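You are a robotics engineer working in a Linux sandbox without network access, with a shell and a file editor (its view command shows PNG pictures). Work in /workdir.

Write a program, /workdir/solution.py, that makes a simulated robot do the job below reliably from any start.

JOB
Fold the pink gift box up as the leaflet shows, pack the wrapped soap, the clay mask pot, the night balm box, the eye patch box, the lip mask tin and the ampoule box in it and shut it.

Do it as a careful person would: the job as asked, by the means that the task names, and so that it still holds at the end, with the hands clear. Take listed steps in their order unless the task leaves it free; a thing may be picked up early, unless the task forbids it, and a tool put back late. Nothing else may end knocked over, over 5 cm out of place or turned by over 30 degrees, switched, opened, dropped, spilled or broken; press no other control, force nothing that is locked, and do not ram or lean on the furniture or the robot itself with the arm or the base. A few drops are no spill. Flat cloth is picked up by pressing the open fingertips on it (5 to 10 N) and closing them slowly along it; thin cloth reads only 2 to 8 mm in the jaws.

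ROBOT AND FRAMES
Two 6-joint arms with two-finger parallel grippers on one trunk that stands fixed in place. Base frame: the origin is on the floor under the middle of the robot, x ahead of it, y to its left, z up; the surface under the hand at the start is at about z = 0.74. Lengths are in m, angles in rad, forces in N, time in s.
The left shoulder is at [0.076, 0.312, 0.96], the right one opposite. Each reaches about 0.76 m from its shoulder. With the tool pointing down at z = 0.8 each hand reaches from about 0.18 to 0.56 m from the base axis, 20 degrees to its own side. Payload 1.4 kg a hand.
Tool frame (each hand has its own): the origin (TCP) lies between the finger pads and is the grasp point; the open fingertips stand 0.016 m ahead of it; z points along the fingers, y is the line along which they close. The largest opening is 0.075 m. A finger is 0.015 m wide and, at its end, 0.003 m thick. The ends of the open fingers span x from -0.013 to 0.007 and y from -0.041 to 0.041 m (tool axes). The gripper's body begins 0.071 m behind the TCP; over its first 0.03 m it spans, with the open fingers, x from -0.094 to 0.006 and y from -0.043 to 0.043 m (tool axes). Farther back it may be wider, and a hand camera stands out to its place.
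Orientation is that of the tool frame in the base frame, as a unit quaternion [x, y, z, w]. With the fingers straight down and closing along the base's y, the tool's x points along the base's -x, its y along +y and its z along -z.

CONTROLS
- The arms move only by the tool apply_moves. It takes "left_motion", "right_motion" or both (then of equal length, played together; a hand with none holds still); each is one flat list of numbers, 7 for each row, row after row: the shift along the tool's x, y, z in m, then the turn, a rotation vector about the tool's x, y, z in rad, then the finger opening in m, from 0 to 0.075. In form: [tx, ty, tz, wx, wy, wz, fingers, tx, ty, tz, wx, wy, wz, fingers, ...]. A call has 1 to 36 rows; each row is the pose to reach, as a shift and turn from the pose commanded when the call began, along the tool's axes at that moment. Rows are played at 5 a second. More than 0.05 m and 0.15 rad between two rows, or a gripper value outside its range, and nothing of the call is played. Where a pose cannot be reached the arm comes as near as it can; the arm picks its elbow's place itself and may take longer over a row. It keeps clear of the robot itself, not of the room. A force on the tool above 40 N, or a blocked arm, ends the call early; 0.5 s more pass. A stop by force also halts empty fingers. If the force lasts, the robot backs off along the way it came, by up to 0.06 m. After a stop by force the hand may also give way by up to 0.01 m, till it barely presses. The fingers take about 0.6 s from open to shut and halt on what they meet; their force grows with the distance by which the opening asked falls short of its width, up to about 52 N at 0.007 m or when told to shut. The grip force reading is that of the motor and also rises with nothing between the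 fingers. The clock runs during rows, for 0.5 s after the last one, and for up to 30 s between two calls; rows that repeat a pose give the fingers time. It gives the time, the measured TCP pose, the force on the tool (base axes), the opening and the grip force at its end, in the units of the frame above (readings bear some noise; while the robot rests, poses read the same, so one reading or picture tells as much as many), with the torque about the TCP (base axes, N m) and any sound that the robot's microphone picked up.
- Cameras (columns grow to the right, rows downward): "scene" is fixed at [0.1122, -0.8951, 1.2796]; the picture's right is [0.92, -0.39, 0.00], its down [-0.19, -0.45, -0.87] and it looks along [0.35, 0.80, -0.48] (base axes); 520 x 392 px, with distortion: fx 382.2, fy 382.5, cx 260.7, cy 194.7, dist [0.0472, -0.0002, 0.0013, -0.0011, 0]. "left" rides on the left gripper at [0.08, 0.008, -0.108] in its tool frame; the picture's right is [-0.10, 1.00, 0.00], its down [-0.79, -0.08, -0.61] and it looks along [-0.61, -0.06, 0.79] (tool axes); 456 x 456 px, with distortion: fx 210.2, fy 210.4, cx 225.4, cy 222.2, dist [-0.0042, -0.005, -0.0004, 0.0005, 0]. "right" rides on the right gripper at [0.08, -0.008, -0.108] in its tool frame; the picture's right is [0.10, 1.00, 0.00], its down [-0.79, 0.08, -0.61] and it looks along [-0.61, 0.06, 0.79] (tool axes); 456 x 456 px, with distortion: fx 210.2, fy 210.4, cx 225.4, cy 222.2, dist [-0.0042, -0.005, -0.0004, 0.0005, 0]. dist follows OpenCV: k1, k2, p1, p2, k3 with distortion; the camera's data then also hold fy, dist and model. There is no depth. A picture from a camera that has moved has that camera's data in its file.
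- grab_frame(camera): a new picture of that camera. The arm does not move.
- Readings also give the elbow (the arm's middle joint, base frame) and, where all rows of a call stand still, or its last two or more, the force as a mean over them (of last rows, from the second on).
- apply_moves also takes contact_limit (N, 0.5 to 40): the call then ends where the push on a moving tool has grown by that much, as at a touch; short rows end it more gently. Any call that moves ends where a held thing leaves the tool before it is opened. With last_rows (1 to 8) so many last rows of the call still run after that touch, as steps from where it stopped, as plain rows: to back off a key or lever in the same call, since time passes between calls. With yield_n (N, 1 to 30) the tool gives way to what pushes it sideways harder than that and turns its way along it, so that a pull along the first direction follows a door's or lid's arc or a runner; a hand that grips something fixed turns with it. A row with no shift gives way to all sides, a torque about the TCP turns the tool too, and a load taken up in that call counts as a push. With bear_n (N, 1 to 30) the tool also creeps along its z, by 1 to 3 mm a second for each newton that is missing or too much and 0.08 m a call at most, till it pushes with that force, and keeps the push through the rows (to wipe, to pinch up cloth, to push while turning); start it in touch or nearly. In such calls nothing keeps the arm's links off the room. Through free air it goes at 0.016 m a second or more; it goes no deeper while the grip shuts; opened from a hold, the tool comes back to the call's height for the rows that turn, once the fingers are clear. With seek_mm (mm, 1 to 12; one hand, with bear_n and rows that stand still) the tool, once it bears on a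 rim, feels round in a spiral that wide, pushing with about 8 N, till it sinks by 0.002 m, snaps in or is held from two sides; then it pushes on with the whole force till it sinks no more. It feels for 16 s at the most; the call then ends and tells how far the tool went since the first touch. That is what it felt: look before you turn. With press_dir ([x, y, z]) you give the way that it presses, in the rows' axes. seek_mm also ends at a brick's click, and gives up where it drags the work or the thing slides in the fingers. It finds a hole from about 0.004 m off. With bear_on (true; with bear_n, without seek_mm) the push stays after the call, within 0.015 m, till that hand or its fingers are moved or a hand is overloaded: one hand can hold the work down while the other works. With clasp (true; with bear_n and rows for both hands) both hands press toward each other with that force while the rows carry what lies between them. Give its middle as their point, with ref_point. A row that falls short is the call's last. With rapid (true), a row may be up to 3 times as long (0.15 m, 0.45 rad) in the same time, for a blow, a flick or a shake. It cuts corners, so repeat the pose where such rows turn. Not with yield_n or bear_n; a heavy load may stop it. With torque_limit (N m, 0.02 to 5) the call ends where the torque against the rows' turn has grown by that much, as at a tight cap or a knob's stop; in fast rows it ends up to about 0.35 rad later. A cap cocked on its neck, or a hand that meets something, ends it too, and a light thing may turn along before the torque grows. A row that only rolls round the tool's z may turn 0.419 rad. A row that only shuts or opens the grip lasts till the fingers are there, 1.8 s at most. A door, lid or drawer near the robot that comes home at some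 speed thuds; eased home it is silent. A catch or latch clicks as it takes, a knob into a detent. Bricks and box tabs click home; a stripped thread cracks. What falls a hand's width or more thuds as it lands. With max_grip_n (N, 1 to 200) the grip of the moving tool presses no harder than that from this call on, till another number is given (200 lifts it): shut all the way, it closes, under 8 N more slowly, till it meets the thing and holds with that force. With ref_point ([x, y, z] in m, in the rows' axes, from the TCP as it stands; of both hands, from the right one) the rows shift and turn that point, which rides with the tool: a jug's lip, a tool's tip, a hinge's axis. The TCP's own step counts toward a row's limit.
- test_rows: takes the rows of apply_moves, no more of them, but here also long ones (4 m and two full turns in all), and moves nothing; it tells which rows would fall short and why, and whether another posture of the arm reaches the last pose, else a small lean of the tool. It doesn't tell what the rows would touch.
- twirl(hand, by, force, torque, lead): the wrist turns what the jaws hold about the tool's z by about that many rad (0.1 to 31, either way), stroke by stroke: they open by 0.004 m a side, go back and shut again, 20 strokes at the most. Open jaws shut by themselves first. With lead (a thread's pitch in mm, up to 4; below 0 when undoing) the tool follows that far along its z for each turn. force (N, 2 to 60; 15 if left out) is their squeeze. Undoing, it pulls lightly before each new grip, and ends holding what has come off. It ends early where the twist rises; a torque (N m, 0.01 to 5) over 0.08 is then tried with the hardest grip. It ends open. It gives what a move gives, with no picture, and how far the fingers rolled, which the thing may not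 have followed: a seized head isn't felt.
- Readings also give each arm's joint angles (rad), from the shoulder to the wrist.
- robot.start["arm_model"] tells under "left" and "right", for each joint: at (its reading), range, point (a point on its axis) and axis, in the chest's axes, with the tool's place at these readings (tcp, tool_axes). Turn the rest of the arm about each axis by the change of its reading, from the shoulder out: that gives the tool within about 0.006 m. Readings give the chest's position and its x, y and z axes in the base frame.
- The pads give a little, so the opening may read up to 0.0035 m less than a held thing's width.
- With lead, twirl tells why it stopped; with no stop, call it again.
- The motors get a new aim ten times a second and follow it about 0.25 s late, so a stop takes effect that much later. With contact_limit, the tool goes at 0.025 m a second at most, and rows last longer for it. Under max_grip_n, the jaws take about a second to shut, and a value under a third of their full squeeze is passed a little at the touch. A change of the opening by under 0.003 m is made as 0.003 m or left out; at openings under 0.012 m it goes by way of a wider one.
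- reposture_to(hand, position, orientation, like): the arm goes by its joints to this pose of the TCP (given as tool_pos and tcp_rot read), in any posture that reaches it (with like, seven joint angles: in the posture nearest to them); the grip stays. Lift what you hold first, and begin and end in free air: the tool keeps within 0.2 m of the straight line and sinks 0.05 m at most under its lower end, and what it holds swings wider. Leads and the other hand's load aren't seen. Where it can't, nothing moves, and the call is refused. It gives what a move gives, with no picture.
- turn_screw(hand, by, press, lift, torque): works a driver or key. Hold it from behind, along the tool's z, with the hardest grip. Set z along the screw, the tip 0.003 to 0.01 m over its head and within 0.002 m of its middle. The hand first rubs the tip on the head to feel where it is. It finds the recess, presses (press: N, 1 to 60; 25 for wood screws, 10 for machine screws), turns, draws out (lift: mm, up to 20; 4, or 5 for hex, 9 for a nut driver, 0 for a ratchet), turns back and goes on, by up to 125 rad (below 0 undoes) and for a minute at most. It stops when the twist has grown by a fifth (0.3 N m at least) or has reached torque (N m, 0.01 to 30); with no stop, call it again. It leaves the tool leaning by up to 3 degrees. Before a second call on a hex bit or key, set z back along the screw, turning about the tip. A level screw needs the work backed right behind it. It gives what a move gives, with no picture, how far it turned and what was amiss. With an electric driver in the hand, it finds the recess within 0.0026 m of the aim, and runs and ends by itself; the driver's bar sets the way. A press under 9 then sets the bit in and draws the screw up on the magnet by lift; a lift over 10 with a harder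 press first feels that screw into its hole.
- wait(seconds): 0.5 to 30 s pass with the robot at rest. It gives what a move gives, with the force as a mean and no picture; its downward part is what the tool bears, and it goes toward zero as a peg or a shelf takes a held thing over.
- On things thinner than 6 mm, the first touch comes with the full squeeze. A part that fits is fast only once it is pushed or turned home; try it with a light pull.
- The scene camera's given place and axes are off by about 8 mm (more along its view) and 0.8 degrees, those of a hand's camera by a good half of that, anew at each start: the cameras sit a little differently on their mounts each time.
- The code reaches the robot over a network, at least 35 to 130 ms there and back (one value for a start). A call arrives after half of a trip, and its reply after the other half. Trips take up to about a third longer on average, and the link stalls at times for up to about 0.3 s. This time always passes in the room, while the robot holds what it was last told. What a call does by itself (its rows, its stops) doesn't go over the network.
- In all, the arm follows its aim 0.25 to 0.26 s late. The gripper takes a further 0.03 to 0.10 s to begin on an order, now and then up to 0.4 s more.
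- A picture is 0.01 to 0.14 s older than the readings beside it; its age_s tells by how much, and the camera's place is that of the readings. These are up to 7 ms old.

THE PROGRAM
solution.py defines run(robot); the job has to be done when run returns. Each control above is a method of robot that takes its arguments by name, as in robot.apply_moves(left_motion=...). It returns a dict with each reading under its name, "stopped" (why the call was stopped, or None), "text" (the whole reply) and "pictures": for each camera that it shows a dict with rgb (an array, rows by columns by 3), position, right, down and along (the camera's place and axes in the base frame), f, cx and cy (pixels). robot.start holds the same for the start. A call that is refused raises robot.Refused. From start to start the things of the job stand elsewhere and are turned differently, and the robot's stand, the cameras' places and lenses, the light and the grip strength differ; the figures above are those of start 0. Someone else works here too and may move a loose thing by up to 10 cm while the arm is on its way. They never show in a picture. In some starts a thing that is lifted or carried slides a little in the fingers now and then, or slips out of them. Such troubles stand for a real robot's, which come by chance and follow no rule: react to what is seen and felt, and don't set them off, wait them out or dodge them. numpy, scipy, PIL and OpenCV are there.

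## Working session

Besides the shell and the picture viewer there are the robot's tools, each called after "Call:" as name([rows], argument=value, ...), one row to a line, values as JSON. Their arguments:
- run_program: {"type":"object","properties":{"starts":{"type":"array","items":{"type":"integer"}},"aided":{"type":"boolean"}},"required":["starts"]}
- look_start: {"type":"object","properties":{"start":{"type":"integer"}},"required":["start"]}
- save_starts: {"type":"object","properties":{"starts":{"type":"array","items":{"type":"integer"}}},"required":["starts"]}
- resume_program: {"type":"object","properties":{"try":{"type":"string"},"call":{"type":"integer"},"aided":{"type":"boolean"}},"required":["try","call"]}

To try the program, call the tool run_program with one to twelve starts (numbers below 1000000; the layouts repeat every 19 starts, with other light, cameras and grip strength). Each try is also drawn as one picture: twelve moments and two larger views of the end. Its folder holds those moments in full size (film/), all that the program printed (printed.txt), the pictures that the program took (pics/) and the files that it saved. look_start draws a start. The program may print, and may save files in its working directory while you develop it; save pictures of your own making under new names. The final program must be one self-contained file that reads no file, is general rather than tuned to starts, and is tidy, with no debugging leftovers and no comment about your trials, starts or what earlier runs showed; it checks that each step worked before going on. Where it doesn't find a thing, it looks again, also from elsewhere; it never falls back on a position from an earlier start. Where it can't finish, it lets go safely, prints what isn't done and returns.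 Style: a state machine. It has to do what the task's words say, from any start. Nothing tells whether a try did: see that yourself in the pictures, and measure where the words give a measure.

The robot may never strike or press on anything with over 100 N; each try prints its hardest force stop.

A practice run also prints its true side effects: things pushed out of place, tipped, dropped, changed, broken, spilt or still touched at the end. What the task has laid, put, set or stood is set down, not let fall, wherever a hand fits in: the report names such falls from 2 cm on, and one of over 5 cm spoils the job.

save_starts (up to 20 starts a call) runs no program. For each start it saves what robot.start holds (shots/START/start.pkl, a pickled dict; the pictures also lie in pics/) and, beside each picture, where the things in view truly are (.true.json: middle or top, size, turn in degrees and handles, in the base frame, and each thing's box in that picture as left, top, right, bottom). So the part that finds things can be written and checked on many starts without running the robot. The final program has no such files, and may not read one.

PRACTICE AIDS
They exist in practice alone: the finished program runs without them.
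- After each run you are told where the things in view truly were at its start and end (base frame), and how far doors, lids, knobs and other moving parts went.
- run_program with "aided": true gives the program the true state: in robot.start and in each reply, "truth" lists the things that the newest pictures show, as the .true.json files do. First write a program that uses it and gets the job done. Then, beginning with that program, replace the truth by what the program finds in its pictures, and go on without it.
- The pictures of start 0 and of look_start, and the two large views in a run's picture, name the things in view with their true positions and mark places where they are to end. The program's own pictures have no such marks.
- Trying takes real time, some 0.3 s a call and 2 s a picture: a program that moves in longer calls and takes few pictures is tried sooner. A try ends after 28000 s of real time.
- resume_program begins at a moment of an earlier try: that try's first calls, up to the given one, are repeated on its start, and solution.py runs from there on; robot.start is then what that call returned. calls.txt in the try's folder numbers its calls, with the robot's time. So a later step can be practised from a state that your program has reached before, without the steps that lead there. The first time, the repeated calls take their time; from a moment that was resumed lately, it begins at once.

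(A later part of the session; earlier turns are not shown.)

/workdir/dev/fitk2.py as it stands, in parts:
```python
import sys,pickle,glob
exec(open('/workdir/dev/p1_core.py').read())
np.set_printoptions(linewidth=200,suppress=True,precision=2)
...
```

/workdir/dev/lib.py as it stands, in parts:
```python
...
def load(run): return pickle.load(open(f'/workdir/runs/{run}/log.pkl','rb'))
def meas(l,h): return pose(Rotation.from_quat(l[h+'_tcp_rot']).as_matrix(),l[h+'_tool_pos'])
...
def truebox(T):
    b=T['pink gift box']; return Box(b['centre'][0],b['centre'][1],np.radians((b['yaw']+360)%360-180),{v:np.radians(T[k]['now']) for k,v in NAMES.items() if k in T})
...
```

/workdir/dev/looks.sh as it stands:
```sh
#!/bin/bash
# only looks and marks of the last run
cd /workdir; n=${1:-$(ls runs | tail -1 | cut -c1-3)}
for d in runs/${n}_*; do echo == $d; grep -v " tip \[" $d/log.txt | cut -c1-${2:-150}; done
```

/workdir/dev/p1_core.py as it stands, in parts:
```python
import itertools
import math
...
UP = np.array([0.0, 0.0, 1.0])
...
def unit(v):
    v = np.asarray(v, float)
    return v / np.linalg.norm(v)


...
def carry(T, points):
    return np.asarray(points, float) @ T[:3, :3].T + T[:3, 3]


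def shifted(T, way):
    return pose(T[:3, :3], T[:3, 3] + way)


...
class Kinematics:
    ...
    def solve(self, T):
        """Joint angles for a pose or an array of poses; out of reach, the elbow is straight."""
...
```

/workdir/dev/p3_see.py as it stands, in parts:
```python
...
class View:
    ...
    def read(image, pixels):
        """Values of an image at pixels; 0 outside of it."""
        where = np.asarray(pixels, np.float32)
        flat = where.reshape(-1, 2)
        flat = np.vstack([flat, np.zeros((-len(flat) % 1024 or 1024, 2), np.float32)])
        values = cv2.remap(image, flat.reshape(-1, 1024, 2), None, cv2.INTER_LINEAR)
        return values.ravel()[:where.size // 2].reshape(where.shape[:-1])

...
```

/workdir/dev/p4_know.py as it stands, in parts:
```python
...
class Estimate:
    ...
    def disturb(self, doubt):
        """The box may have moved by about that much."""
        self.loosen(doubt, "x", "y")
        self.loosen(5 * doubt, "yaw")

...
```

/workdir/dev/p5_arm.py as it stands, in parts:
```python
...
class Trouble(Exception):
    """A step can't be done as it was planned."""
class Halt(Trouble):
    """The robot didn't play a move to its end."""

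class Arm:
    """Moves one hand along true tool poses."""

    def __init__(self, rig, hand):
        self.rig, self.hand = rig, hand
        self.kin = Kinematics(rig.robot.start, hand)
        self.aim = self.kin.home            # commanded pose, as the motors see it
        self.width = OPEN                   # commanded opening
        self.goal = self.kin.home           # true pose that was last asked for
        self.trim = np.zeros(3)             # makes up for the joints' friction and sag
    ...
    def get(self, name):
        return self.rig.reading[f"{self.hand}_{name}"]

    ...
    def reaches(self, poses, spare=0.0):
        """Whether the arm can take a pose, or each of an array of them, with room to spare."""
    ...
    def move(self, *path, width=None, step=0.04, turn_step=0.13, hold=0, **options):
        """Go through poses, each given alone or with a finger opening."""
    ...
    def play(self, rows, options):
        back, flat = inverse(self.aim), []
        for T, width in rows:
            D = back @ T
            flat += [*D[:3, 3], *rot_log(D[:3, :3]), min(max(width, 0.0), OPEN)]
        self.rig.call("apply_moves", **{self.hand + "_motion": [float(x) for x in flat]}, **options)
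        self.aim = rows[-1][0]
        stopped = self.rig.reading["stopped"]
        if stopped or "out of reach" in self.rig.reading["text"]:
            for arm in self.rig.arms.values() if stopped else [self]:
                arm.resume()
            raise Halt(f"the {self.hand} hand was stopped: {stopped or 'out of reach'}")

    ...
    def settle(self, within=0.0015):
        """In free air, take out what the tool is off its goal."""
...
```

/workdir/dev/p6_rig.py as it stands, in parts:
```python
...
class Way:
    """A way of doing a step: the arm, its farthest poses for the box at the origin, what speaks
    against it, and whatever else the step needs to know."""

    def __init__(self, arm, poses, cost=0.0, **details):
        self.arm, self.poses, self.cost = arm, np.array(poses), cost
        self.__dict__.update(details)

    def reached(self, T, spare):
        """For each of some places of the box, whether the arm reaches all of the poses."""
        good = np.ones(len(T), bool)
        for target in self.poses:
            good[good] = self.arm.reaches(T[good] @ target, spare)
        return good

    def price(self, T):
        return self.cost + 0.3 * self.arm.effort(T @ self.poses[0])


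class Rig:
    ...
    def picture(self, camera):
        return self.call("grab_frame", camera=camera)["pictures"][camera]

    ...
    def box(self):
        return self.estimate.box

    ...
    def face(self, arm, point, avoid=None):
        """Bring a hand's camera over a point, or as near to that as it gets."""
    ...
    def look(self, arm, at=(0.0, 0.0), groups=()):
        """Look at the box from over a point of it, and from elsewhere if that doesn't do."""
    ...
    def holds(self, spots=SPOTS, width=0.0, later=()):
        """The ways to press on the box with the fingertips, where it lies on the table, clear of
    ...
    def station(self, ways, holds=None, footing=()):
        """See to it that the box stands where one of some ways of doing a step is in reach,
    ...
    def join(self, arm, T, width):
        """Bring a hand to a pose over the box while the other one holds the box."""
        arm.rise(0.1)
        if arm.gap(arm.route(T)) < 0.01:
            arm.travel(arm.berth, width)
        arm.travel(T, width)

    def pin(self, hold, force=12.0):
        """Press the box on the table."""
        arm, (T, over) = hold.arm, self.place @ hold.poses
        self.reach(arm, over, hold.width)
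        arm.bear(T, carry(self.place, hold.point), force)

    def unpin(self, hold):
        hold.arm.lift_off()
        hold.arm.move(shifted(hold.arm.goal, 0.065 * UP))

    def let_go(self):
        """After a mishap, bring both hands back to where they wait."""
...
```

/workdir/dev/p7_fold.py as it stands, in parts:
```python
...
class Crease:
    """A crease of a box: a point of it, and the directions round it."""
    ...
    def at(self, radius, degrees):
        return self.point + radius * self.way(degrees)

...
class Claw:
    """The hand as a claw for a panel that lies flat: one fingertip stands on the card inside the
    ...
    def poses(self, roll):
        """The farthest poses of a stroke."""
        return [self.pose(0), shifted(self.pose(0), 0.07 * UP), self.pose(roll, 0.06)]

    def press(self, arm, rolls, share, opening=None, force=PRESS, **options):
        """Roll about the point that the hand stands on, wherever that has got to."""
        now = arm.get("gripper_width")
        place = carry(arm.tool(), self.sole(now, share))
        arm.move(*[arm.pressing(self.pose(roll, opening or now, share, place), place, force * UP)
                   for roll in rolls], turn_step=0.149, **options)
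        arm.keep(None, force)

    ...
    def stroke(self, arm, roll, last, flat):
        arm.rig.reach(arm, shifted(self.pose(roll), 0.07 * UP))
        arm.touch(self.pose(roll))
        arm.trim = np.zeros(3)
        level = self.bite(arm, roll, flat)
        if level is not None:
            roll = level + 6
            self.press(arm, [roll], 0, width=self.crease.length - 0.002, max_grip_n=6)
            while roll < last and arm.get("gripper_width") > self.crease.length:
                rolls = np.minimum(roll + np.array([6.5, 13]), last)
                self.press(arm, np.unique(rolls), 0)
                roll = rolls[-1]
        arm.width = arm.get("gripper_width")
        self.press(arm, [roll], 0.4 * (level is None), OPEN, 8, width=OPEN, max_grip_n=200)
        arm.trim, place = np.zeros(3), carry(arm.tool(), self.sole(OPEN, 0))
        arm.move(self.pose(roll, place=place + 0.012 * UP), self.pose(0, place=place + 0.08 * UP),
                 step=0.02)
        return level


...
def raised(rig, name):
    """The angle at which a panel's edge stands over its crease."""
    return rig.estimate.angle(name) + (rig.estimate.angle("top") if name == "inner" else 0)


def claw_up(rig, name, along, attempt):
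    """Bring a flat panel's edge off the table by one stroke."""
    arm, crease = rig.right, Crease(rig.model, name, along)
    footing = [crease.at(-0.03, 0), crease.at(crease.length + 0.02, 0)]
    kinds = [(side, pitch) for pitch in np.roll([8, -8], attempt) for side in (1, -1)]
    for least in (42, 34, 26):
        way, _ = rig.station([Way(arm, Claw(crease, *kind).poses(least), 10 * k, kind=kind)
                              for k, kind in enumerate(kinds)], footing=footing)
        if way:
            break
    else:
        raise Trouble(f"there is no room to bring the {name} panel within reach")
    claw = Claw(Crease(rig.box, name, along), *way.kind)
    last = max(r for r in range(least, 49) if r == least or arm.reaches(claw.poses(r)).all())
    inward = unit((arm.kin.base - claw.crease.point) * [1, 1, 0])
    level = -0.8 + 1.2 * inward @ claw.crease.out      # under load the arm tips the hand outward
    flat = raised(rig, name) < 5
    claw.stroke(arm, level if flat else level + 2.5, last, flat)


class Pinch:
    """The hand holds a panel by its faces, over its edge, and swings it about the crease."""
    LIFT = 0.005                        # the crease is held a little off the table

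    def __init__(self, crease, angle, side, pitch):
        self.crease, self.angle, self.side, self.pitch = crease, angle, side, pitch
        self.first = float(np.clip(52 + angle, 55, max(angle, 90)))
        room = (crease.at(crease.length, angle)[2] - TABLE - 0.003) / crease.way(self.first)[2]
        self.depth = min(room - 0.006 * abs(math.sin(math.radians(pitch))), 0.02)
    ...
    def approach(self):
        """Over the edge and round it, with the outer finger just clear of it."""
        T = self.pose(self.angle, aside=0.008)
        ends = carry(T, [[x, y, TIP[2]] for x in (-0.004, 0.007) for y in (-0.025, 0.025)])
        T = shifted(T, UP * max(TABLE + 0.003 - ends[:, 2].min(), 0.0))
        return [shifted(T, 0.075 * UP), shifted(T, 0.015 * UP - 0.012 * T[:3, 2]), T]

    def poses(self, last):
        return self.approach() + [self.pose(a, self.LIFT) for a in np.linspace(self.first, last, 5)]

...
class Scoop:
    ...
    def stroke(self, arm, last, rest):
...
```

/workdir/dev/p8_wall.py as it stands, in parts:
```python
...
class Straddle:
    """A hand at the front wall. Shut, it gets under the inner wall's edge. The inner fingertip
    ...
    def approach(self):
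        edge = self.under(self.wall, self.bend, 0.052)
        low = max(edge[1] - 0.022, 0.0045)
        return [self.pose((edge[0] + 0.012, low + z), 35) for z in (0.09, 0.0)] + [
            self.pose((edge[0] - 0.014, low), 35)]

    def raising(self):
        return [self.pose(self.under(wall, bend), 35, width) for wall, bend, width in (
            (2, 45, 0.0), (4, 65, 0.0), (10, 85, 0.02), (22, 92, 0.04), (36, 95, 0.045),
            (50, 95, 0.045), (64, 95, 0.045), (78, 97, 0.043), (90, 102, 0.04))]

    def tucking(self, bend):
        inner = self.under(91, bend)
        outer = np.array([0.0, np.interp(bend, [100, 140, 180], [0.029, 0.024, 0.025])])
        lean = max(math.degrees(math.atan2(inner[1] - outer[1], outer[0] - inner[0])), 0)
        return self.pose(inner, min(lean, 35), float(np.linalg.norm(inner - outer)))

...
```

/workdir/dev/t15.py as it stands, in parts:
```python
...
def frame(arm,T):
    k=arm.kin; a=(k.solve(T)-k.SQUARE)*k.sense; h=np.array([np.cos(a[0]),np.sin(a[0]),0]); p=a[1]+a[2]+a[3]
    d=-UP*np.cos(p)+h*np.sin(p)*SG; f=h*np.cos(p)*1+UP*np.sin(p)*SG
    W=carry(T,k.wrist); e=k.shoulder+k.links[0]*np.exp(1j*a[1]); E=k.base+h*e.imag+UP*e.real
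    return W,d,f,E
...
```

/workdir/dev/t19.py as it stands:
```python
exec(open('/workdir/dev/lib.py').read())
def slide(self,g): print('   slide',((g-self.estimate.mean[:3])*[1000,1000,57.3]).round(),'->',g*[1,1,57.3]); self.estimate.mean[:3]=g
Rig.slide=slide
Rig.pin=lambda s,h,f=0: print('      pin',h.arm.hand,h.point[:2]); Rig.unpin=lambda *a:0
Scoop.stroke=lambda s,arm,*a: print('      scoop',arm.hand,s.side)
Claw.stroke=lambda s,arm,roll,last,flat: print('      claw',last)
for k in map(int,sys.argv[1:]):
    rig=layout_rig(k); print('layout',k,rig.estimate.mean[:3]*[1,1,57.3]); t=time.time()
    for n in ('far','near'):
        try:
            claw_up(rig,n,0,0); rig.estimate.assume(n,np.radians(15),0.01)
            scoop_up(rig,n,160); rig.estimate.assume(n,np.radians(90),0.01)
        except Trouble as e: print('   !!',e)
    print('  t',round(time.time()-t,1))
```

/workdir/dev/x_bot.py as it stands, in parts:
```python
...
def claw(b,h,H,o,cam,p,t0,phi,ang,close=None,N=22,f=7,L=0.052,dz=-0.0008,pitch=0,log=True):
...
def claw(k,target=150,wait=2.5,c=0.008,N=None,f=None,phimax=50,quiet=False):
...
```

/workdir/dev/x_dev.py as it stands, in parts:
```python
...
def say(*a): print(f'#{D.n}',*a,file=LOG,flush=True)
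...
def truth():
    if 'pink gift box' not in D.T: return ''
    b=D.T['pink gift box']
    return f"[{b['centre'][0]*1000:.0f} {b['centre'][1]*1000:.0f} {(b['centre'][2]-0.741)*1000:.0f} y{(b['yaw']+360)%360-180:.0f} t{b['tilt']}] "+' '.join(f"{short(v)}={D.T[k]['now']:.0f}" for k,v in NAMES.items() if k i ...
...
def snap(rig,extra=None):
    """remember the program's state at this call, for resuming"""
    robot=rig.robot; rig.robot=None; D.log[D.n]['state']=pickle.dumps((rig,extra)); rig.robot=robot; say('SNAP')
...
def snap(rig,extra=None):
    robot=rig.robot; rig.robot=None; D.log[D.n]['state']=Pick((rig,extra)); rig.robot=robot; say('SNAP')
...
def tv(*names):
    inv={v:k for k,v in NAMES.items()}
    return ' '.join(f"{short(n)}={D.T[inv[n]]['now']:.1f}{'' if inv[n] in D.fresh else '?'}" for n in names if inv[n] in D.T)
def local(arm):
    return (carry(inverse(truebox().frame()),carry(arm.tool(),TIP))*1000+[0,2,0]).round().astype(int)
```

Call:
run_program(starts=[0,9], aided=true)

```text
start 0: the program ran to its end; ended at 186 s after 145 calls; force stops 0; side effects: gift box inner is still touched; picture: runs/041_start0/film.png
truly, at the start (base frame, m): pink gift box middle [0.423, -0.202, 0.741], turned -176.0 degrees; wrapped soap middle [0.517, 0.177, 0.755], turned -103.0 degrees; pink gift box inside top [0.423, -0.203, 0.742], turned -176.0 degrees; clay mask pot middle [0.505, 0.088, 0.755], turned -86.0 degrees; night balm box middle [0.585, 0.077, 0.755], turned -104.0 degrees; eye patch box middle [0.438, 0.188, 0.754], turned -94.0 degrees; lip mask tin middle [0.426, 0.099, 0.753], turned -107.0 degrees; ampoule box middle [0.597, 0.166, 0.753], turned -95.0 degrees; pink gift box right front ear middle [0.294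, -0.11, 0.741], turned to -0.0 degrees (shut 90.0, open 0.0); pink gift box inner wall middle [0.411, -0.045, 0.741], turned to -0.0 degrees (shut 90.0, open 0.0); pink gift box wall top middle [0.414, -0.073, 0.741], turned to -0.0 degrees (shut 90.0, open 0.0); pink gift box front wall middle [0.416, -0.101, 0.741], turned to -0.0 degrees (shut 90.0, open 0.0); pink gift box right side middle [0.301, -0.211, 0.741], turned to 0.0 degrees (shut 90.0, open 0.0); pink gift box right back ear middle [0.309, -0.31, 0.741], turned to 0.0 degrees (shut 90.0, open 0.0); pink gift box left front ear middle [0.537, -0.092, 0.741], turned to -0.0 degrees (shut 90.0, open 0.0); pink gift box back wall middle [0.43, -0.302, 0.741], turned to -0.0 degrees (shut 90.0, open 0.0)
truly, at the end (base frame, m): pink gift box middle [0.366, -0.209, 0.741], turned -175.0 degrees; wrapped soap middle [0.517, 0.177, 0.755], turned -103.0 degrees; pink gift box inside top [0.366, -0.21, 0.742], turned -175.0 degrees; clay mask pot middle [0.505, 0.088, 0.755], turned -86.0 degrees; night balm box middle [0.585, 0.077, 0.755], turned -104.0 degrees; eye patch box middle [0.438, 0.188, 0.754], turned -94.0 degrees; lip mask tin middle [0.426, 0.099, 0.753], turned -107.0 degrees; ampoule box middle [0.597, 0.166, 0.753], turned -95.0 degrees; pink gift box inner wall middle [0.351, -0.052, 0.741], turned to 0.0 degrees (shut 90.0, open 0.0); pink gift box wall top middle [0.353, -0.08, 0.741], turned to -0.0 degrees (shut 90.0, open 0.0); pink gift box right front ear middle [0.235, -0.119, 0.741], turned to 0.0 degrees (shut 90.0, open 0.0); pink gift box front wall middle [0.356, -0.108, 0.741], turned to -0.0 degrees (shut 90.0, open 0.0); pink gift box right side middle [0.244, -0.22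, 0.741], turned to 0.0 degrees (shut 90.0, open 0.0); pink gift box left front ear middle [0.477, -0.096, 0.741], turned to 0.0 degrees (shut 90.0, open 0.0); pink gift box right lid wing middle [0.273, -0.42, 0.741], turned to 0.0 degrees (shut 90.0, open 0.0); pink gift box right back ear middle [0.254, -0.32, 0.741], turned to 0.1 degrees (shut 90.0, open 0.0)
truly, parts that move: pink gift box right front ear turns from 90 (shut) to 0 (open) degrees: -0 at the start, -0 to -0 on the way, 0 at the end; pink gift box inner wall turns from 90 (shut) to 0 (open) degrees: -0 at the start, -0 to 0.6 on the way, 0 at the end; pink gift box wall top turns from 90 (shut) to 0 (open) degrees: -0 at the start, -0.1 to 0.2 on the way, -0 at the end; pink gift box front wall turns from 90 (shut) to 0 (open) degrees: -0 at the start, -0.4 to -0 on the way, -0 at the end; pink gift box right side turns from 90 (shut) to 0 (open) degrees: 0 at the start, -0.1 to 8 on the way, 0 at the end; pink gift box right back ear turns from 90 (shut) to 0 (open) degrees: 0 at the start, 0 to 0.1 on the way, 0.1 at the end; pink gift box left front ear turns from 90 (shut) to 0 (open) degrees: -0 at the start, -0 to 0.1 on the way, 0 at the end; pink gift box back wall turns from 90 (shut) to 0 (open) degrees: -0 at the start, -0.5 to -0 on the way, -0 at the end

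start 9: the program ran to its end; ended at 174 s after 128 calls; force stops 0; side effects: none; picture: runs/041_start9/film.png
truly, at the start (base frame, m): pink gift box middle [0.409, -0.27, 0.741], turned 173.0 degrees; wrapped soap middle [0.524, 0.125, 0.755], turned -103.0 degrees; pink gift box inside top [0.409, -0.272, 0.742], turned 173.0 degrees; clay mask pot middle [0.512, 0.036, 0.755], turned -86.0 degrees; night balm box middle [0.591, 0.025, 0.755], turned -104.0 degrees; eye patch box middle [0.445, 0.136, 0.754], turned -94.0 degrees; lip mask tin middle [0.433, 0.047, 0.753], turned -107.0 degrees; ampoule box middle [0.604, 0.114, 0.753], turned -95.0 degrees; pink gift box right front ear middle [0.3, -0.156, 0.741], turned to -0.0 degrees (shut 90.0, open 0.0); pink gift box right side middle [0.288, -0.256, 0.741], turned to 0.0 degrees (shut 90.0, open 0.0); pink gift box front wall middle [0.421, -0.17, 0.741], turned to -0.0 degrees (shut 90.0, open 0.0); pink gift box wall top middle [0.424, -0.142, 0.741], turned to -0.0 degrees (shut 90.0, open 0.0); pink gift box inner wall middle [0.427, -0.114, 0.741], turned to 0.0 degrees (shut 90.0, open 0.0); goods tray middle [0.518, 0.08, 0.747], turned -98.0 degrees; pink gift box right back ear middle [0.277, -0.356, 0.741], turned to 0.0 degrees (shut 90.0, open 0.0); pink gift box back wall middle [0.398, -0.37, 0.741], turned to -0.0 degrees (shut 90.0, open 0.0)
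truly, at the end (base frame, m): pink gift box middle [0.418, -0.303, 0.741], turned 172.0 degrees; wrapped soap middle [0.524, 0.125, 0.755], turned -103.0 degrees; pink gift box inside top [0.418, -0.304, 0.742], turned 172.0 degrees; clay mask pot middle [0.512, 0.036, 0.755], turned -86.0 degrees; night balm box middle [0.591, 0.025, 0.755], turned -104.0 degrees; eye patch box middle [0.445, 0.136, 0.754], turned -94.0 degrees; lip mask tin middle [0.433, 0.047, 0.753], turned -107.0 degrees; ampoule box middle [0.604, 0.114, 0.753], turned -95.0 degrees; pink gift box inner wall middle [0.44, -0.148, 0.741], turned to 0.0 degrees (shut 90.0, open 0.0); pink gift box wall top middle [0.436, -0.175, 0.741], turned to -0.0 degrees (shut 90.0, open 0.0); pink gift box front wall middle [0.432, -0.203, 0.741], turned to 0.0 degrees (shut 90.0, open 0.0); pink gift box right side middle [0.297, -0.286, 0.741], turned to -0.0 degrees (shut 90.0, open 0.0); pink gift box right front ear middle [0.312, -0.186, 0.742], turned to 1.1 degrees (shut 90.0, open 0.0); pink gift box left front ear middle [0.553, -0.22, 0.742], turned to 1.2 degrees (shut 90.0, open 0.0); pink gift box right back ear middle [0.283, -0.385, 0.741], turned to 0.2 degrees (shut 90.0, open 0.0); pink gift box back wall middle [0.404, -0.403, 0.741], turned to -0.0 degrees (shut 90.0, open 0.0)
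truly, parts that move: pink gift box right front ear turns from 90 (shut) to 0 (open) degrees: -0 at the start, -0 to 1.1 on the way, 1.1 at the end; pink gift box right side turns from 90 (shut) to 0 (open) degrees: 0 at the start, -0.1 to 0 on the way, -0 at the end; pink gift box front wall turns from 90 (shut) to 0 (open) degrees: -0 at the start, -1.5 to -0 on the way, 0 at the end; pink gift box wall top turns from 90 (shut) to 0 (open) degrees: -0 at the start, -0.1 to 1.8 on the way, -0 at the end; pink gift box inner wall turns from 90 (shut) to 0 (open) degrees: 0 at the start, 0 to 2.2 on the way, 0 at the end; pink gift box right back ear turns from 90 (shut) to 0 (open) degrees: 0 at the start, 0 to 0.2 on the way, 0.2 at the end; pink gift box back wall turns from 90 (shut) to 0 (open) degrees: -0 at the start, -2.1 to -0 on the way, -0 at the end; pink gift box left side turns from 90 (shut) to 0 (open) degrees: 0 at the start, 0 to 13.7 on the way, 0.1 at the end
```

```bash
cd /workdir; dev/looks.sh 041 100| grep -v LOOK | sed 's/\. / /g; s/  */ /g; s/ t0//' | cut -c1-80
```

```text
== runs/041_start0
#17 TRY far 0.03 7 (-1, 7, 0) [-0.06 0.165 0.741]
#37 S down gap 6.0 z -1.3 [ 1 -1 8.] far=0.0 [399 -205 0 y5
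#38 S pre gap 1.9 z -2.4 [10 -2 11.] far=0.0 [399 -205 0 y5
#39 S gap 1.7 z -2.0 [-0 -4 8.] far=0.0 [399 -205 0 y5
#40 S gap 1.8 z -1.9 [ 5 -3 6.] far=0.0 [399 -205 0 y5
#41 S gap -0.0 z -1.3 [ 5 -2 5.] far=0.0 [399 -205 0 y5
#42 S gap -5.1 z -0.8 [ 4 -1 3.] far=0.0 [399 -205 0 y5
#43 S gap -5.2 z -0.4 [ 8 -1 1.] far=0.0 [399 -205 0 y5
#44 S 12 gap -4.7 z 1.3 [ 5 -1 -3.] far=1.0 [399 -205 0 y5
#45 S 20 gap -5.7 z 9.6 [11 -0 -2.] far=9.5 [398 -206 1 y4
#46 S 30 gap -29.4 z 17.6 [ 7 1 -2.] far=-0.2 [397 -206 0 y4
#47 S 45 gap -35.0 z 29.5 [ 7 1 -1.] far=-0.2 [398 -206 0 y4
#69 TRY near 0.02 7 (1, 7, 0) [0.06 0.165 0.741]
#86 S down gap 7.2 z -1.2 [-2 -1 15.] near=0.0 [423 -205 0 y3
#87 S pre gap 4.5 z -1.2 [-10 -2 12.] near=0.0 [423 -205 0 y3
#88 S gap 4.3 z -0.8 [-6 1 4.] near=0.0 [423 -205 0 y3
#89 S gap -1.2 z -0.4 [-2 0 -3.] near=0.0 [424 -206 0 y4
#90 S gap -0.4 z 1.2 [-3 0 -5.] near=1.3 [426 -207 0 y4
#91 S gap -0.7 z 2.8 [-5 -2 -4.] near=2.8 [426 -207 0 y4
#92 S gap -0.2 z 5.4 [-3 -0 -4.] near=5.7 [427 -207 0 y4
#93 S 12 gap -0.8 z 8.1 [-4 -0 -5.] near=8.0 [427 -207 1 y4
#94 S 20 gap -24.1 z 18.3 [-1 1 -2.] near=-0.1 [427 -207 0 y4
#95 S 30 gap -23.8 z 25.2 [ 0 1 -3.] near=-0.1 [427 -207 0 y4
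#96 S 45 gap -27.3 z 35.6 [ 0 0 -4.] near=-0.1 [427 -207 0 y4
#132 TRY far 0.04 12 (-1, 12, 0) [-0.06 0.165 0.741]
#145 SHORT n: row 3 (row 3: the arm would meet the robot's body; short by 0.004 
#145 TROUBLE the left hand was stopped: out of reach
== runs/041_start9
#3 TRY far 0.02 7 (-1, 7, 0) [-0.06 0.165 0.741]
#17 S down gap -1.8 z -1.9 [-8 -1 8.] far=0.0 [414 -283 0 y-8
#18 S pre gap -4.8 z -2.8 [ 6 -2 9.] far=0.0 [414 -283 0 y-8
#19 S gap -4.8 z -2.5 [ 1 -2 8.] far=0.0 [414 -283 0 y-8
#20 S gap -4.5 z -2.4 [ 7 -2 6.] far=0.0 [414 -283 0 y-8
#21 S gap -4.3 z -1.9 [ 4 -2 3.] far=0.0 [414 -283 0 y-8
#22 S gap -4.5 z -1.1 [ 5 -2 1.] far=0.0 [414 -283 0 y-8
#23 S gap -4.5 z -0.7 [ 6 -2 0.] far=-0.0 [414 -283 0 y-8
#24 S 12 gap -4.5 z 4.1 [ 9 -2 -2.] far=4.4 [411 -283 0 y-9
#25 S 20 gap -24.7 z 9.7 [ 7 0 -2.] far=0.4 [410 -284 0 y-9
#26 S 30 gap -28.3 z 19.8 [ 8 -2 -1.] far=0.4 [410 -284 0 y-9
#27 S 45 gap -32.6 z 30.4 [ 7 0 -2.] far=0.4 [410 -284 0 y-9
#35 TRY near 0.03 7 (1, 7, 0) [0.06 0.165 0.741]
#47 S down gap 6.6 z -0.8 [-3 0 9.] near=0.0 [410 -285 0 y-9
#48 S pre gap -3.5 z 0.9 [-10 0 7.] near=-0.1 [420 -291 0 y-6
#49 S gap -14.6 z 3.8 [ 0 1 -3.] near=-0.0 [424 -293 0 y-5
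#50 S gap -27.6 z 7.9 [ 0 1 -4.] near=-0.0 [424 -293 0 y-5
#51 S gap -28.7 z 9.5 [ 0 0 -3.] near=-0.0 [424 -293 0 y-5
#52 S gap -28.7 z 12.2 [-1 -0 -3.] near=-0.0 [424 -293 0 y-5
#53 S gap -28.0 z 14.4 [-0 0 -4.] near=-0.0 [424 -293 0 y-5
#54 S 12 gap -28.0 z 14.5 [ 0 0 -3.] near=-0.0 [424 -293 0 y-5
#55 S 20 gap -26.0 z 21.3 [ 0 2 -4.] near=-0.0 [424 -293 0 y-5
#56 S 30 gap -24.6 z 27.8 [-0 0 -4.] near=-0.0 [424 -293 0 y-5
#57 S 45 gap -25.5 z 37.3 [ 1 0 -4.] near=-0.0 [424 -293 0 y-5
#65 TRY far 0.03 3 (-1, 3, 0) [-0.06 0.165 0.741]
#79 S down gap 2.2 z -3.2 [ 0 -1 8.] far=0.4 [427 -297 0 y-5
#80 S pre gap -2.0 z -4.8 [ 6 -2 13.] far=0.4 [427 -297 0 y-5
#81 S gap -1.7 z -4.1 [-1 -1 8.] far=0.4 [427 -297 0 y-5
#82 S gap -1.8 z -3.7 [-1 -1 6.] far=0.4 [427 -297 0 y-5
#83 S gap -1.7 z -3.4 [ 1 -1 6.] far=0.4 [427 -297 0 y-5
#84 S gap -5.0 z -2.6 [ 3 -1 4.] far=0.4 [427 -297 0 y-5
#85 S gap -5.0 z -2.1 [ 5 -1 2.] far=0.4 [427 -297 0 y-5
#86 S 12 gap -4.2 z -0.7 [ 6 -3 -4.] far=0.3 [422 -299 0 y-6
#87 S 20 gap -4.2 z 6.3 [ 4 -2 -4.] far=7.5 [419 -299 1 y-7
#88 S 30 gap -5.2 z 16.0 [10 -3 -3.] far=11.8 [419 -299 7 y-7 t2
#89 S 45 gap -5.2 z 27.2 [ 9 -2 -2.] far=13.7 [416 -299 20 y-8 t6
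#97 TRY near 0.02 12 (-1, 12, -12) [0 0.165 0.741]
#111 S down gap 9.1 z -1.4 [-3 -1 12.] near=0.0 [416 -303 0 y-9
#112 S pre gap 6.7 z -1.3 [-11 2 9.] near=0.0 [416 -303 0 y-9
#113 S gap -1.0 z 0.4 [-4 -0 -3.] near=0.0 [418 -303 0 y-8
#114 S gap -18.0 z 4.8 [ 1 0 -3.] near=-0.0 [418 -303 0 y-8
#115 S gap -21.5 z 7.3 [ 1 0 -3.] near=-0.0 [418 -303 0 y-8
#116 S gap -23.5 z 10.2 [ 1 -0 -4.] near=-0.0 [418 -303 0 y-8
#117 S gap -23.7 z 11.9 [ 1 1 -4.] near=-0.0 [418 -303 0 y-8
#118 S 12 gap -24.1 z 15.2 [ 0 1 -3.] near=-0.0 [418 -303 0 y-8
#119 S 20 gap -23.5 z 22.5 [ 1 0 -4.] near=-0.0 [418 -303 0 y-8
#120 S 30 gap -23.9 z 28.5 [ 0 0 -3.] near=-0.0 [418 -303 0 y-8
#121 S 45 gap -27.7 z 38.8 [-0 1 -3.] near=-0.0 [418 -303 0 y-8
```

```bash
cd /workdir
cat > dev/t20.py <<'E'
exec(open('/workdir/dev/lib.py').read())
for run,calls in (('039_start0',(10,13,16,19,37,55,58,61,64,90,105,155,181,198,255,270)),('039_start5',(11,78,95,111)),('039_start9',(10,28,82,96,111))):
    L=load(run)
    for c in calls:
        l=L[c]['last']; T=meas(l,'right'); A=L[c]['aim']['right']; b=truebox(L[c]['T'])
        y=np.degrees(np.arcsin(T[2,1])); x=np.degrees(np.arcsin(T[2,0]))
        print(run,c,np.round(np.array(l['right_joint angles'])[[0,1,3,4,5,6]],2),'ytilt %.1f xtilt %.1f aim y %.1f'%(y,x,np.degrees(np.arcsin(A[2,1]))),'ydir',T[:2,1].round(1),np.round(l['right_force']),np.round(l['right_ft_torque'],2))
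E
python3 dev/t20.py
```

```text
039_start0 10 [ 0.34  1.24  0.8   1.16  1.69 -1.29] ytilt 1.5 xtilt 7.7 aim y 1.6 ydir [-1.  -0.1] [ 0.  2. 22.] [ 0.09 -0.69  0.11]
039_start0 13 [ 0.34  1.32  0.64  1.25  1.69 -1.29] ytilt 2.6 xtilt 7.5 aim y 4.2 ydir [-1.  -0.1] [-2. -0. 24.] [ 0.16 -0.93  0.08]
039_start0 16 [ 0.34  1.33  0.62  1.24  1.69 -1.31] ytilt 1.5 xtilt 7.2 aim y 5.3 ydir [-1.  -0.1] [ 3.  1. 23.] [ 0.21 -0.22  0.01]
039_start0 19 [ 0.34  1.48  0.31  1.4   1.7  -1.29] ytilt 1.2 xtilt 7.7 aim y 4.3 ydir [-1.  -0.1] [-1. -0. 24.] [ 0.17 -0.84  0.11]
039_start0 37 [ 0.26  1.25  0.76  1.14  1.42 -1.41] ytilt 2.2 xtilt -8.5 aim y 1.4 ydir [-1.  -0.1] [-4. -0. 31.] [ 0.05 -1.11  0.03]
039_start0 55 [0.07 1.28 0.75 1.16 1.4  1.56] ytilt -2.5 xtilt 9.7 aim y -1.3 ydir [1.  0.1] [ 1. -3. 27.] [ 0.03 -1.01 -0.2 ]
039_start0 58 [0.08 1.22 0.89 1.04 1.41 1.57] ytilt -0.5 xtilt 9.3 aim y -3.6 ydir [1.  0.1] [ 9. -3. 30.] [-0.13  1.01  0.24]
039_start0 61 [0.08 1.23 0.87 1.06 1.41 1.59] ytilt -1.2 xtilt 9.0 aim y -2.5 ydir [1.  0.1] [-2. -2. 33.] [-0.2  -0.39 -0.22]
039_start0 64 [0.07 1.25 0.82 1.11 1.41 1.56] ytilt -2.2 xtilt 9.2 aim y -3.5 ydir [1.  0.1] [-5. -3. 30.] [-0.04 -1.25 -0.25]
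039_start0 90 [0.15 1.18 0.89 1.12 1.68 1.65] ytilt -2.7 xtilt -6.4 aim y -1.5 ydir [1.  0.1] [-1. -3. 27.] [ 0.23 -1.    0.06]
039_start0 105 [0.07 1.22 0.86 1.09 1.4  1.57] ytilt -2.1 xtilt 9.5 aim y -1.3 ydir [1.  0.1] [ 1. -3. 27.] [ 0.01 -1.01 -0.2 ]
039_start0 155 [0.07 1.2  0.88 1.07 1.45 1.73] ytilt -2.0 xtilt 6.8 aim y -1.3 ydir [ 1.  -0.1] [-2. -0. 23.] [-0.1  -0.81 -0.09]
039_start0 181 [0.07 1.21 0.88 1.07 1.44 1.73] ytilt -1.7 xtilt 7.0 aim y -1.3 ydir [ 1.  -0.1] [-2.  0. 23.] [-0.12 -0.72 -0.18]
039_start0 198 [0.07 1.14 1.   0.96 1.45 1.74] ytilt 0.7 xtilt 7.1 aim y 1.2 ydir [ 1.  -0.1] [ 5.  0. 22.] [0.07 0.89 0.07]
039_start0 255 [0.22 0.39 2.44 0.26 1.47 1.9 ] ytilt 0.6 xtilt 6.4 aim y -1.1 ydir [ 1.  -0.1] [-3. -0. 24.] [-0.2  -0.81 -0.07]
039_start0 270 [0.18 0.43 2.37 0.4  1.42 1.86] ytilt -5.2 xtilt 7.7 aim y -1.1 ydir [ 1.  -0.1] [-1.  5. 20.] [-0.15 -0.66  0.09]
039_start5 11 [0.04 1.24 0.81 1.14 1.4  1.77] ytilt -4.9 xtilt 8.8 aim y -6.4 ydir [ 1.  -0.2] [-2. -1. 21.] [ 0.03 -0.16 -0.03]
039_start5 78 [0.13 0.39 2.46 0.29 1.42 1.85] ytilt -2.3 xtilt 8.2 aim y -4.5 ydir [ 1.  -0.1] [ 1.  1. 14.] [-0.15 -0.34 -0.04]
039_start5 95 [ 0.39  0.49  2.18  0.58  1.35 -1.02] ytilt 12.1 xtilt -7.6 aim y 11.1 ydir [-1.   0.2] [ 0.  1. 21.] [-0.24 -0.87 -0.03]
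039_start5 111 [0.1  0.48 2.29 0.54 1.38 1.84] ytilt -11.9 xtilt 7.8 aim y -8.6 ydir [ 1.  -0.2] [ 0.  3. 23.] [-0.31 -0.73 -0.05]
039_start9 10 [ 0.17  1.07  1.14  0.97  1.7  -1.29] ytilt -0.0 xtilt 8.0 aim y 0.2 ydir [-1.   0.1] [-1.  1. 11.] [ 0.07 -0.25  0.08]
039_start9 28 [ 0.09  0.97  1.28  0.83  1.44 -1.37] ytilt -2.1 xtilt -8.0 aim y -2.5 ydir [-1.   0.1] [-3.  0.  8.] [ 0.03  0.35 -0.01]
039_start9 82 [-0.18  0.38  2.44  0.42  1.44  1.5 ] ytilt -5.0 xtilt 7.8 aim y -0.5 ydir [ 1.  -0.1] [ 1.  2. 23.] [-0.1  -0.58  0.09]
039_start9 96 [0.02 0.28 2.52 0.34 1.71 1.7 ] ytilt 1.3 xtilt -8.0 aim y -0.5 ydir [ 1.  -0.1] [-0. -0. 19.] [ 0.07 -0.5   0.01]
039_start9 111 [-0.17  0.41  2.39  0.48  1.44  1.51] ytilt -7.5 xtilt 7.6 aim y -4.6 ydir [ 1.  -0.1] [ 0.  1. 23.] [-0.17 -0.58  0.03]
```

```bash
cd /workdir; python3 - <<'E'
s=open('dev/p6_rig.py').read()
s=s.replace('''    against it, and whatever else the step needs to know."""

    def __init__(self, arm, poses, cost=0.0, **details):
        self.arm, self.poses, self.cost = arm, np.array(poses), cost
''','''    against it, how far the elbow has to be bent at first, and whatever else the step needs."""

    def __init__(self, arm, poses, cost=0.0, elbow=0.0, **details):
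        self.arm, self.poses, self.cost, self.elbow = arm, np.array(poses), cost, elbow
''').replace('''        good = np.ones(len(T), bool)
        for target in self.poses:''','''        good = self.arm.kin.solve(T @ self.poses[0])[:, 2] > self.elbow + 8 * spare
        for target in self.poses:''')
open('dev/p6_rig.py','w').write(s)
s=open('dev/p7_fold.py').read()
a=s.index('def claw_up'); b=s.index('class Pinch')
s=s[:a]+'''def claw_up(rig, name, along, attempt):
    """Bring a flat panel's edge off the table by one stroke."""
    arm, crease = rig.right, Crease(rig.model, name, along)
    footing = [crease.at(-0.03, 0), crease.at(crease.length + 0.02, 0)]
    kinds = [(side, pitch) for pitch in np.roll([8, -8], attempt) for side in (1, -1)]

    def plan(box, side, pitch):
        between_ears = side * (0.025 + 0.001 * pitch) * (name == "inner")
        return Claw(Crease(box, name, along + between_ears), side, pitch)
    for least, elbow in ((42, 1.15), (34, 1.0), (26, 0.8)):
        way, _ = rig.station([Way(arm, plan(rig.model, *kind).poses(least), 10 * k, elbow, kind=kind)
                              for k, kind in enumerate(kinds)], footing=footing)
        if way:
            break
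    else:
        raise Trouble(f"there is no room to bring the {name} panel within reach")
    claw = plan(rig.box, *way.kind)
    last = max(r for r in range(least, 49) if r == least or arm.reaches(claw.poses(r)).all())
    inward = unit((arm.kin.base - claw.crease.point) * [1, 1, 0])
    level = -0.8 + 1.2 * inward @ claw.crease.out      # under load the arm tips the hand outward
    flat = raised(rig, name) < 5
    claw.stroke(arm, level if flat else level + 2.5, last, flat)


'''+s[b:]
s=s.replace('''            while roll < last and arm.get("gripper_width") > self.crease.length:
                rolls = np.minimum(roll + np.array([6.5, 13]), last)
                self.press(arm, np.unique(rolls), 0)
                roll = rolls[-1]
''','''            with contextlib.suppress(Slip):
                while roll < last and arm.get("gripper_width") > self.crease.length:
                    rolls = np.minimum(roll + np.array([6.5, 13]), last)
                    roll = rolls[-1]
                    self.press(arm, np.unique(rolls), 0)
''')
open('dev/p7_fold.py','w').write(s)
s=open('dev/p5_arm.py').read()
s=s.replace('''class Arm:
''','''class Slip(Halt):
    """What the fingers held has left them."""


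class Arm:
''').replace('''            raise Halt(f"the {self.hand} hand was stopped: {stopped or 'out of reach'}")''','''            kind = Slip if "left the tool" in (stopped or "") else Halt
            raise kind(f"the {self.hand} hand was stopped: {stopped or 'out of reach'}")''')
open('dev/p5_arm.py','w').write(s)
s=open('dev/p1_core.py').read()
s=s.replace("import itertools","import contextlib\nimport itertools")
open('dev/p1_core.py','w').write(s)
s=open('dev/p8_wall.py').read()
s=s.replace("low = max(edge[1] - 0.022, 0.0045)","low = max(edge[1] - 0.018, 0.009)")
open('dev/p8_wall.py','w').write(s)
E
python3 dev/t19.py $(seq 0 18) | tr '\n' ' ' | sed 's/layout/\nL/g; s/  */ /g; s/pin [a-z]* \[[^]]*\]//g; s/slide \[[^]]*\] ->//g'
dev/y.sh <<'E'
RESUME=('040_start5',266)
def main(rig,extra):
    for attempt in range(10):
        if raised(rig,'inner')>15: break
        try: claw_up(rig,'inner',0.0,attempt)
        except Halt: rig.let_go()
        rig.estimate.disturb(0.01)
        rig.look(rig.right,(0,0.1),[[{'inner':a} for a in np.radians(np.arange(0,50,3))]])
    kinds=[(side,pitch) for side in (1,-1) for pitch in (0,12,-12,24,-24)]
    way,hold=rig.station([Way(arm,Straddle(rig.model,*k).poses(),0.2*abs(k[1]),kind=k) for k in kinds for arm in rig.arms.values()],rig.holds([('floor',-0.055)]),[[0,0.08,0]])
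    rig.look(way.arm,(0,0.1))
    arm=way.arm; S=Straddle(rig.box,*way.kind); say('WAY',arm.hand,way.kind,hold.point); snap(rig,(way,hold))
    def show(): say('S',local(arm),f"w {arm.get('gripper_width')*1000:.0f} g {arm.get('grip_force'):.0f}",np.round(arm.get('force')),tv('front','top','inner','near','far','near front ear','far front ear'),truth().split(']')[0])
    R=S.approach(); rig.pin(hold,16); rig.join(arm,R[0][0],0)
    arm.move(shifted(R[1][0],0.008*UP),step=0.02,hold=1); arm.settle(0.002); show()
    for r in R[1:]+S.raising(): arm.move(r,step=0.012); show()
    for d in (110,120,130,140,150,160,170,180):
        arm.move(S.tucking(d),step=0.008,max_grip_n=30); show()
    arm.move(width=0,hold=3); show()
    arm.move(width=0.03,hold=2,max_grip_n=200); show()
    arm.move(shifted(arm.goal,0.06*UP)); show(); rig.unpin(hold)
    rig.face(rig.right,carry(rig.box.frame(),[0,0.05,0])); rig.picture('right'); snap(rig,1)
E
```

```text
L 0 [ 0.423 -0.202 4. ]  [ 0.393 -0.202 4. ] claw 48  scoop right -1  [ 0.423 -0.202 -4. ] claw 47  scoop right -1 t 0.7 
L 1 [ 0.417 -0.141 0. ]  [ 0.387 -0.141 0. ] claw 48  scoop right -1  [ 0.447 -0.171 -32.002] claw 48  scoop left -1 t 0.7 
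L 2 [ 0.385 -0.135 -29.002] claw 48  scoop right 1  [ 0.415 -0.135 -29.002] claw 48  scoop left 1 t 0.7 
L 3 [ 0.382 -0.294 20.001] claw 48  scoop right 1 claw 48  scoop right 1 t 0.6 
L 4 [ 0.374 -0.272 -15.001] claw 48  scoop right -1  [ 0.419 -0.272 -15.001] claw 48  scoop right -1 t 0.6 
L 5 [ 0.446 -0.199 -4. ]  [ 0.416 -0.199 -12.001] claw 48  scoop right -1 claw 47  scoop right -1 t 0.6 
L 6 [ 0.356 -0.243 1. ] claw 48  scoop right -1  [ 0.386 -0.243 1. ] claw 48  scoop right -1 t 0.6 
L 7 [ 0.457 -0.307 5. ]  [ 0.412 -0.307 13.001] claw 48  scoop right 1 claw 45  scoop right 1 t 0.6 
L 8 [ 0.49 -0.119 -23.002]  [ 0.415 -0.209 -7.001] claw 48  scoop right -1  [ 0.49 -0.179 -39.003] claw 45  scoop right -1 t 0.6 
L 9 [ 0.409 -0.27 -7.001] claw 48  scoop right -1  [ 0.424 -0.27 -15.001] claw 48  scoop right -1 t 0.6 
L 10 [ 0.428 -0.233 -14.001] claw 48  scoop right -1  [ 0.458 -0.233 -38.003] claw 48  scoop right -1 t 0.6 
L 11 [ 0.401 -0.216 13.001] claw 48  scoop right -1  [ 0.431 -0.216 -3. ] claw 46  scoop right -1 t 0.6 
L 12 [ 0.396 -0.145 -6. ] claw 48  scoop right 1  [ 0.426 -0.145 -14.001] claw 45  scoop right -1 t 0.6 
L 13 [ 0.437 -0.239 -14.001] claw 48  scoop right -1 claw 48  scoop right -1 t 0.6 
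L 14 [ 0.397 -0.091 1. ] claw 48  scoop right -1  [ 0.427 -0.121 -15.001] claw 45  scoop right -1 t 0.6 
L 15 [ 0.496 -0.226 -4. ]  [ 0.421 -0.226 -12.001] claw 48  scoop right -1  [ 0.481 -0.226 -44.003] claw 48  scoop right -1 t 0.6 
L 16 [ 0.386 -0.267 -21.002] claw 48  scoop right -1  [ 0.416 -0.267 -21.002] claw 43  scoop right -1 t 0.6 
L 17 [ 0.413 -0.183 0. ] claw 48  scoop right -1  [ 0.443 -0.213 -8.001] claw 45  scoop right -1 t 0.6 
L 18 [ 0.317 -0.258 4. ] claw 48  scoop right -1  [ 0.362 -0.258 12.001] claw 48  scoop right 1 t 0.7 
```

Call:
resume_program(try="040_start5", call=266, aided=true)

```text
start 5: the program ran to its end; ended at 534 s after 77 calls; force stops 0; side effects: none; picture: runs/042_start5/film.png
truly, at the start (base frame, m): pink gift box middle [0.446, -0.199, 0.741], turned 176.0 degrees; wrapped soap middle [0.505, 0.244, 0.755], turned -86.0 degrees; pink gift box inside top [0.446, -0.2, 0.742], turned 176.0 degrees; clay mask pot middle [0.52, 0.155, 0.755], turned -69.0 degrees; night balm box middle [0.599, 0.169, 0.755], turned -87.0 degrees; eye patch box middle [0.426, 0.231, 0.754], turned -77.0 degrees; lip mask tin middle [0.441, 0.142, 0.753], turned -90.0 degrees; ampoule box middle [0.584, 0.257, 0.753], turned -78.0 degrees; pink gift box right front ear middle [0.332, -0.089, 0.741], turned to -0.0 degrees (shut 90.0, open 0.0); pink gift box right side middle [0.324, -0.19, 0.741], turned to 0.0 degrees (shut 90.0, open 0.0); goods tray middle [0.512, 0.2, 0.747], turned -81.0 degrees; pink gift box inner wall middle [0.458, -0.042, 0.741], turned to -0.0 degrees (shut 90.0, open 0.0); pink gift box wall top middle [0.456, -0.07, 0.741], turned to -0.0 degrees (shut 90.0, open 0.0); pink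 gift box front wall middle [0.453, -0.099, 0.741], turned to -0.0 degrees (shut 90.0, open 0.0); pink gift box right back ear middle [0.317, -0.29, 0.741], turned to 0.0 degrees (shut 90.0, open 0.0); pink gift box back wall middle [0.438, -0.299, 0.741], turned to -0.0 degrees (shut 90.0, open 0.0)
truly, at the end (base frame, m): pink gift box middle [0.402, -0.225, 0.741], turned 178.0 degrees; wrapped soap middle [0.505, 0.244, 0.755], turned -86.0 degrees; pink gift box inside top [0.402, -0.226, 0.742], turned 178.0 degrees; clay mask pot middle [0.52, 0.155, 0.755], turned -69.0 degrees; night balm box middle [0.599, 0.169, 0.755], turned -87.0 degrees; eye patch box middle [0.426, 0.231, 0.754], turned -77.0 degrees; lip mask tin middle [0.441, 0.142, 0.753], turned -90.0 degrees; ampoule box middle [0.584, 0.257, 0.753], turned -78.0 degrees; pink gift box inner wall middle [0.405, -0.128, 0.808], turned to 60.2 degrees (shut 90.0, open 0.0); pink gift box wall top middle [0.405, -0.117, 0.784], turned to 6.2 degrees (shut 90.0, open 0.0); pink gift box front wall middle [0.405, -0.134, 0.762], turned to 51.7 degrees (shut 90.0, open 0.0); pink gift box left front ear middle [0.473, -0.152, 0.769], turned to 84.5 degrees (shut 90.0, open 0.0); pink gift box right front ear middle [0.336, -0.148, 0.769], turned to 85.1 degrees (shut 90.0, open 0.0); pink gift box left side middle [0.5, -0.228, 0.767], turned to 85.6 degrees (shut 90.0, open 0.0); pink gift box right side middle [0.304, -0.222, 0.767], turned to 86.4 degrees (shut 90.0, open 0.0); pink gift box left back ear middle [0.471, -0.305, 0.769], turned to 78.1 degrees (shut 90.0, open 0.0)
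truly, parts that move: pink gift box right front ear turns from 90 (shut) to 0 (open) degrees: -0 at the start, -13.3 to 143.7 on the way, 85.1 at the end; pink gift box right side turns from 90 (shut) to 0 (open) degrees: 0 at the start, 0 to 91.6 on the way, 86.4 at the end; pink gift box inner wall turns from 90 (shut) to 0 (open) degrees: -0 at the start, -0 to 102.6 on the way, 60.2 at the end; pink gift box wall top turns from 90 (shut) to 0 (open) degrees: -0 at the start, -0.8 to 17.9 on the way, 6.2 at the end; pink gift box front wall turns from 90 (shut) to 0 (open) degrees: -0 at the start, -0.6 to 91.1 on the way, 51.7 at the end; pink gift box right back ear turns from 90 (shut) to 0 (open) degrees: 0 at the start, -13.5 to 145 on the way, 78.7 at the end; pink gift box back wall turns from 90 (shut) to 0 (open) degrees: -0 at the start, -0.6 to 0.1 on the way, -0 at the end; pink gift box left front ear turns from 90 (shut) to 0 (open) degrees: -0.9 at the start, -0.9 to 144.3 on the way, 84.5 at the end
```

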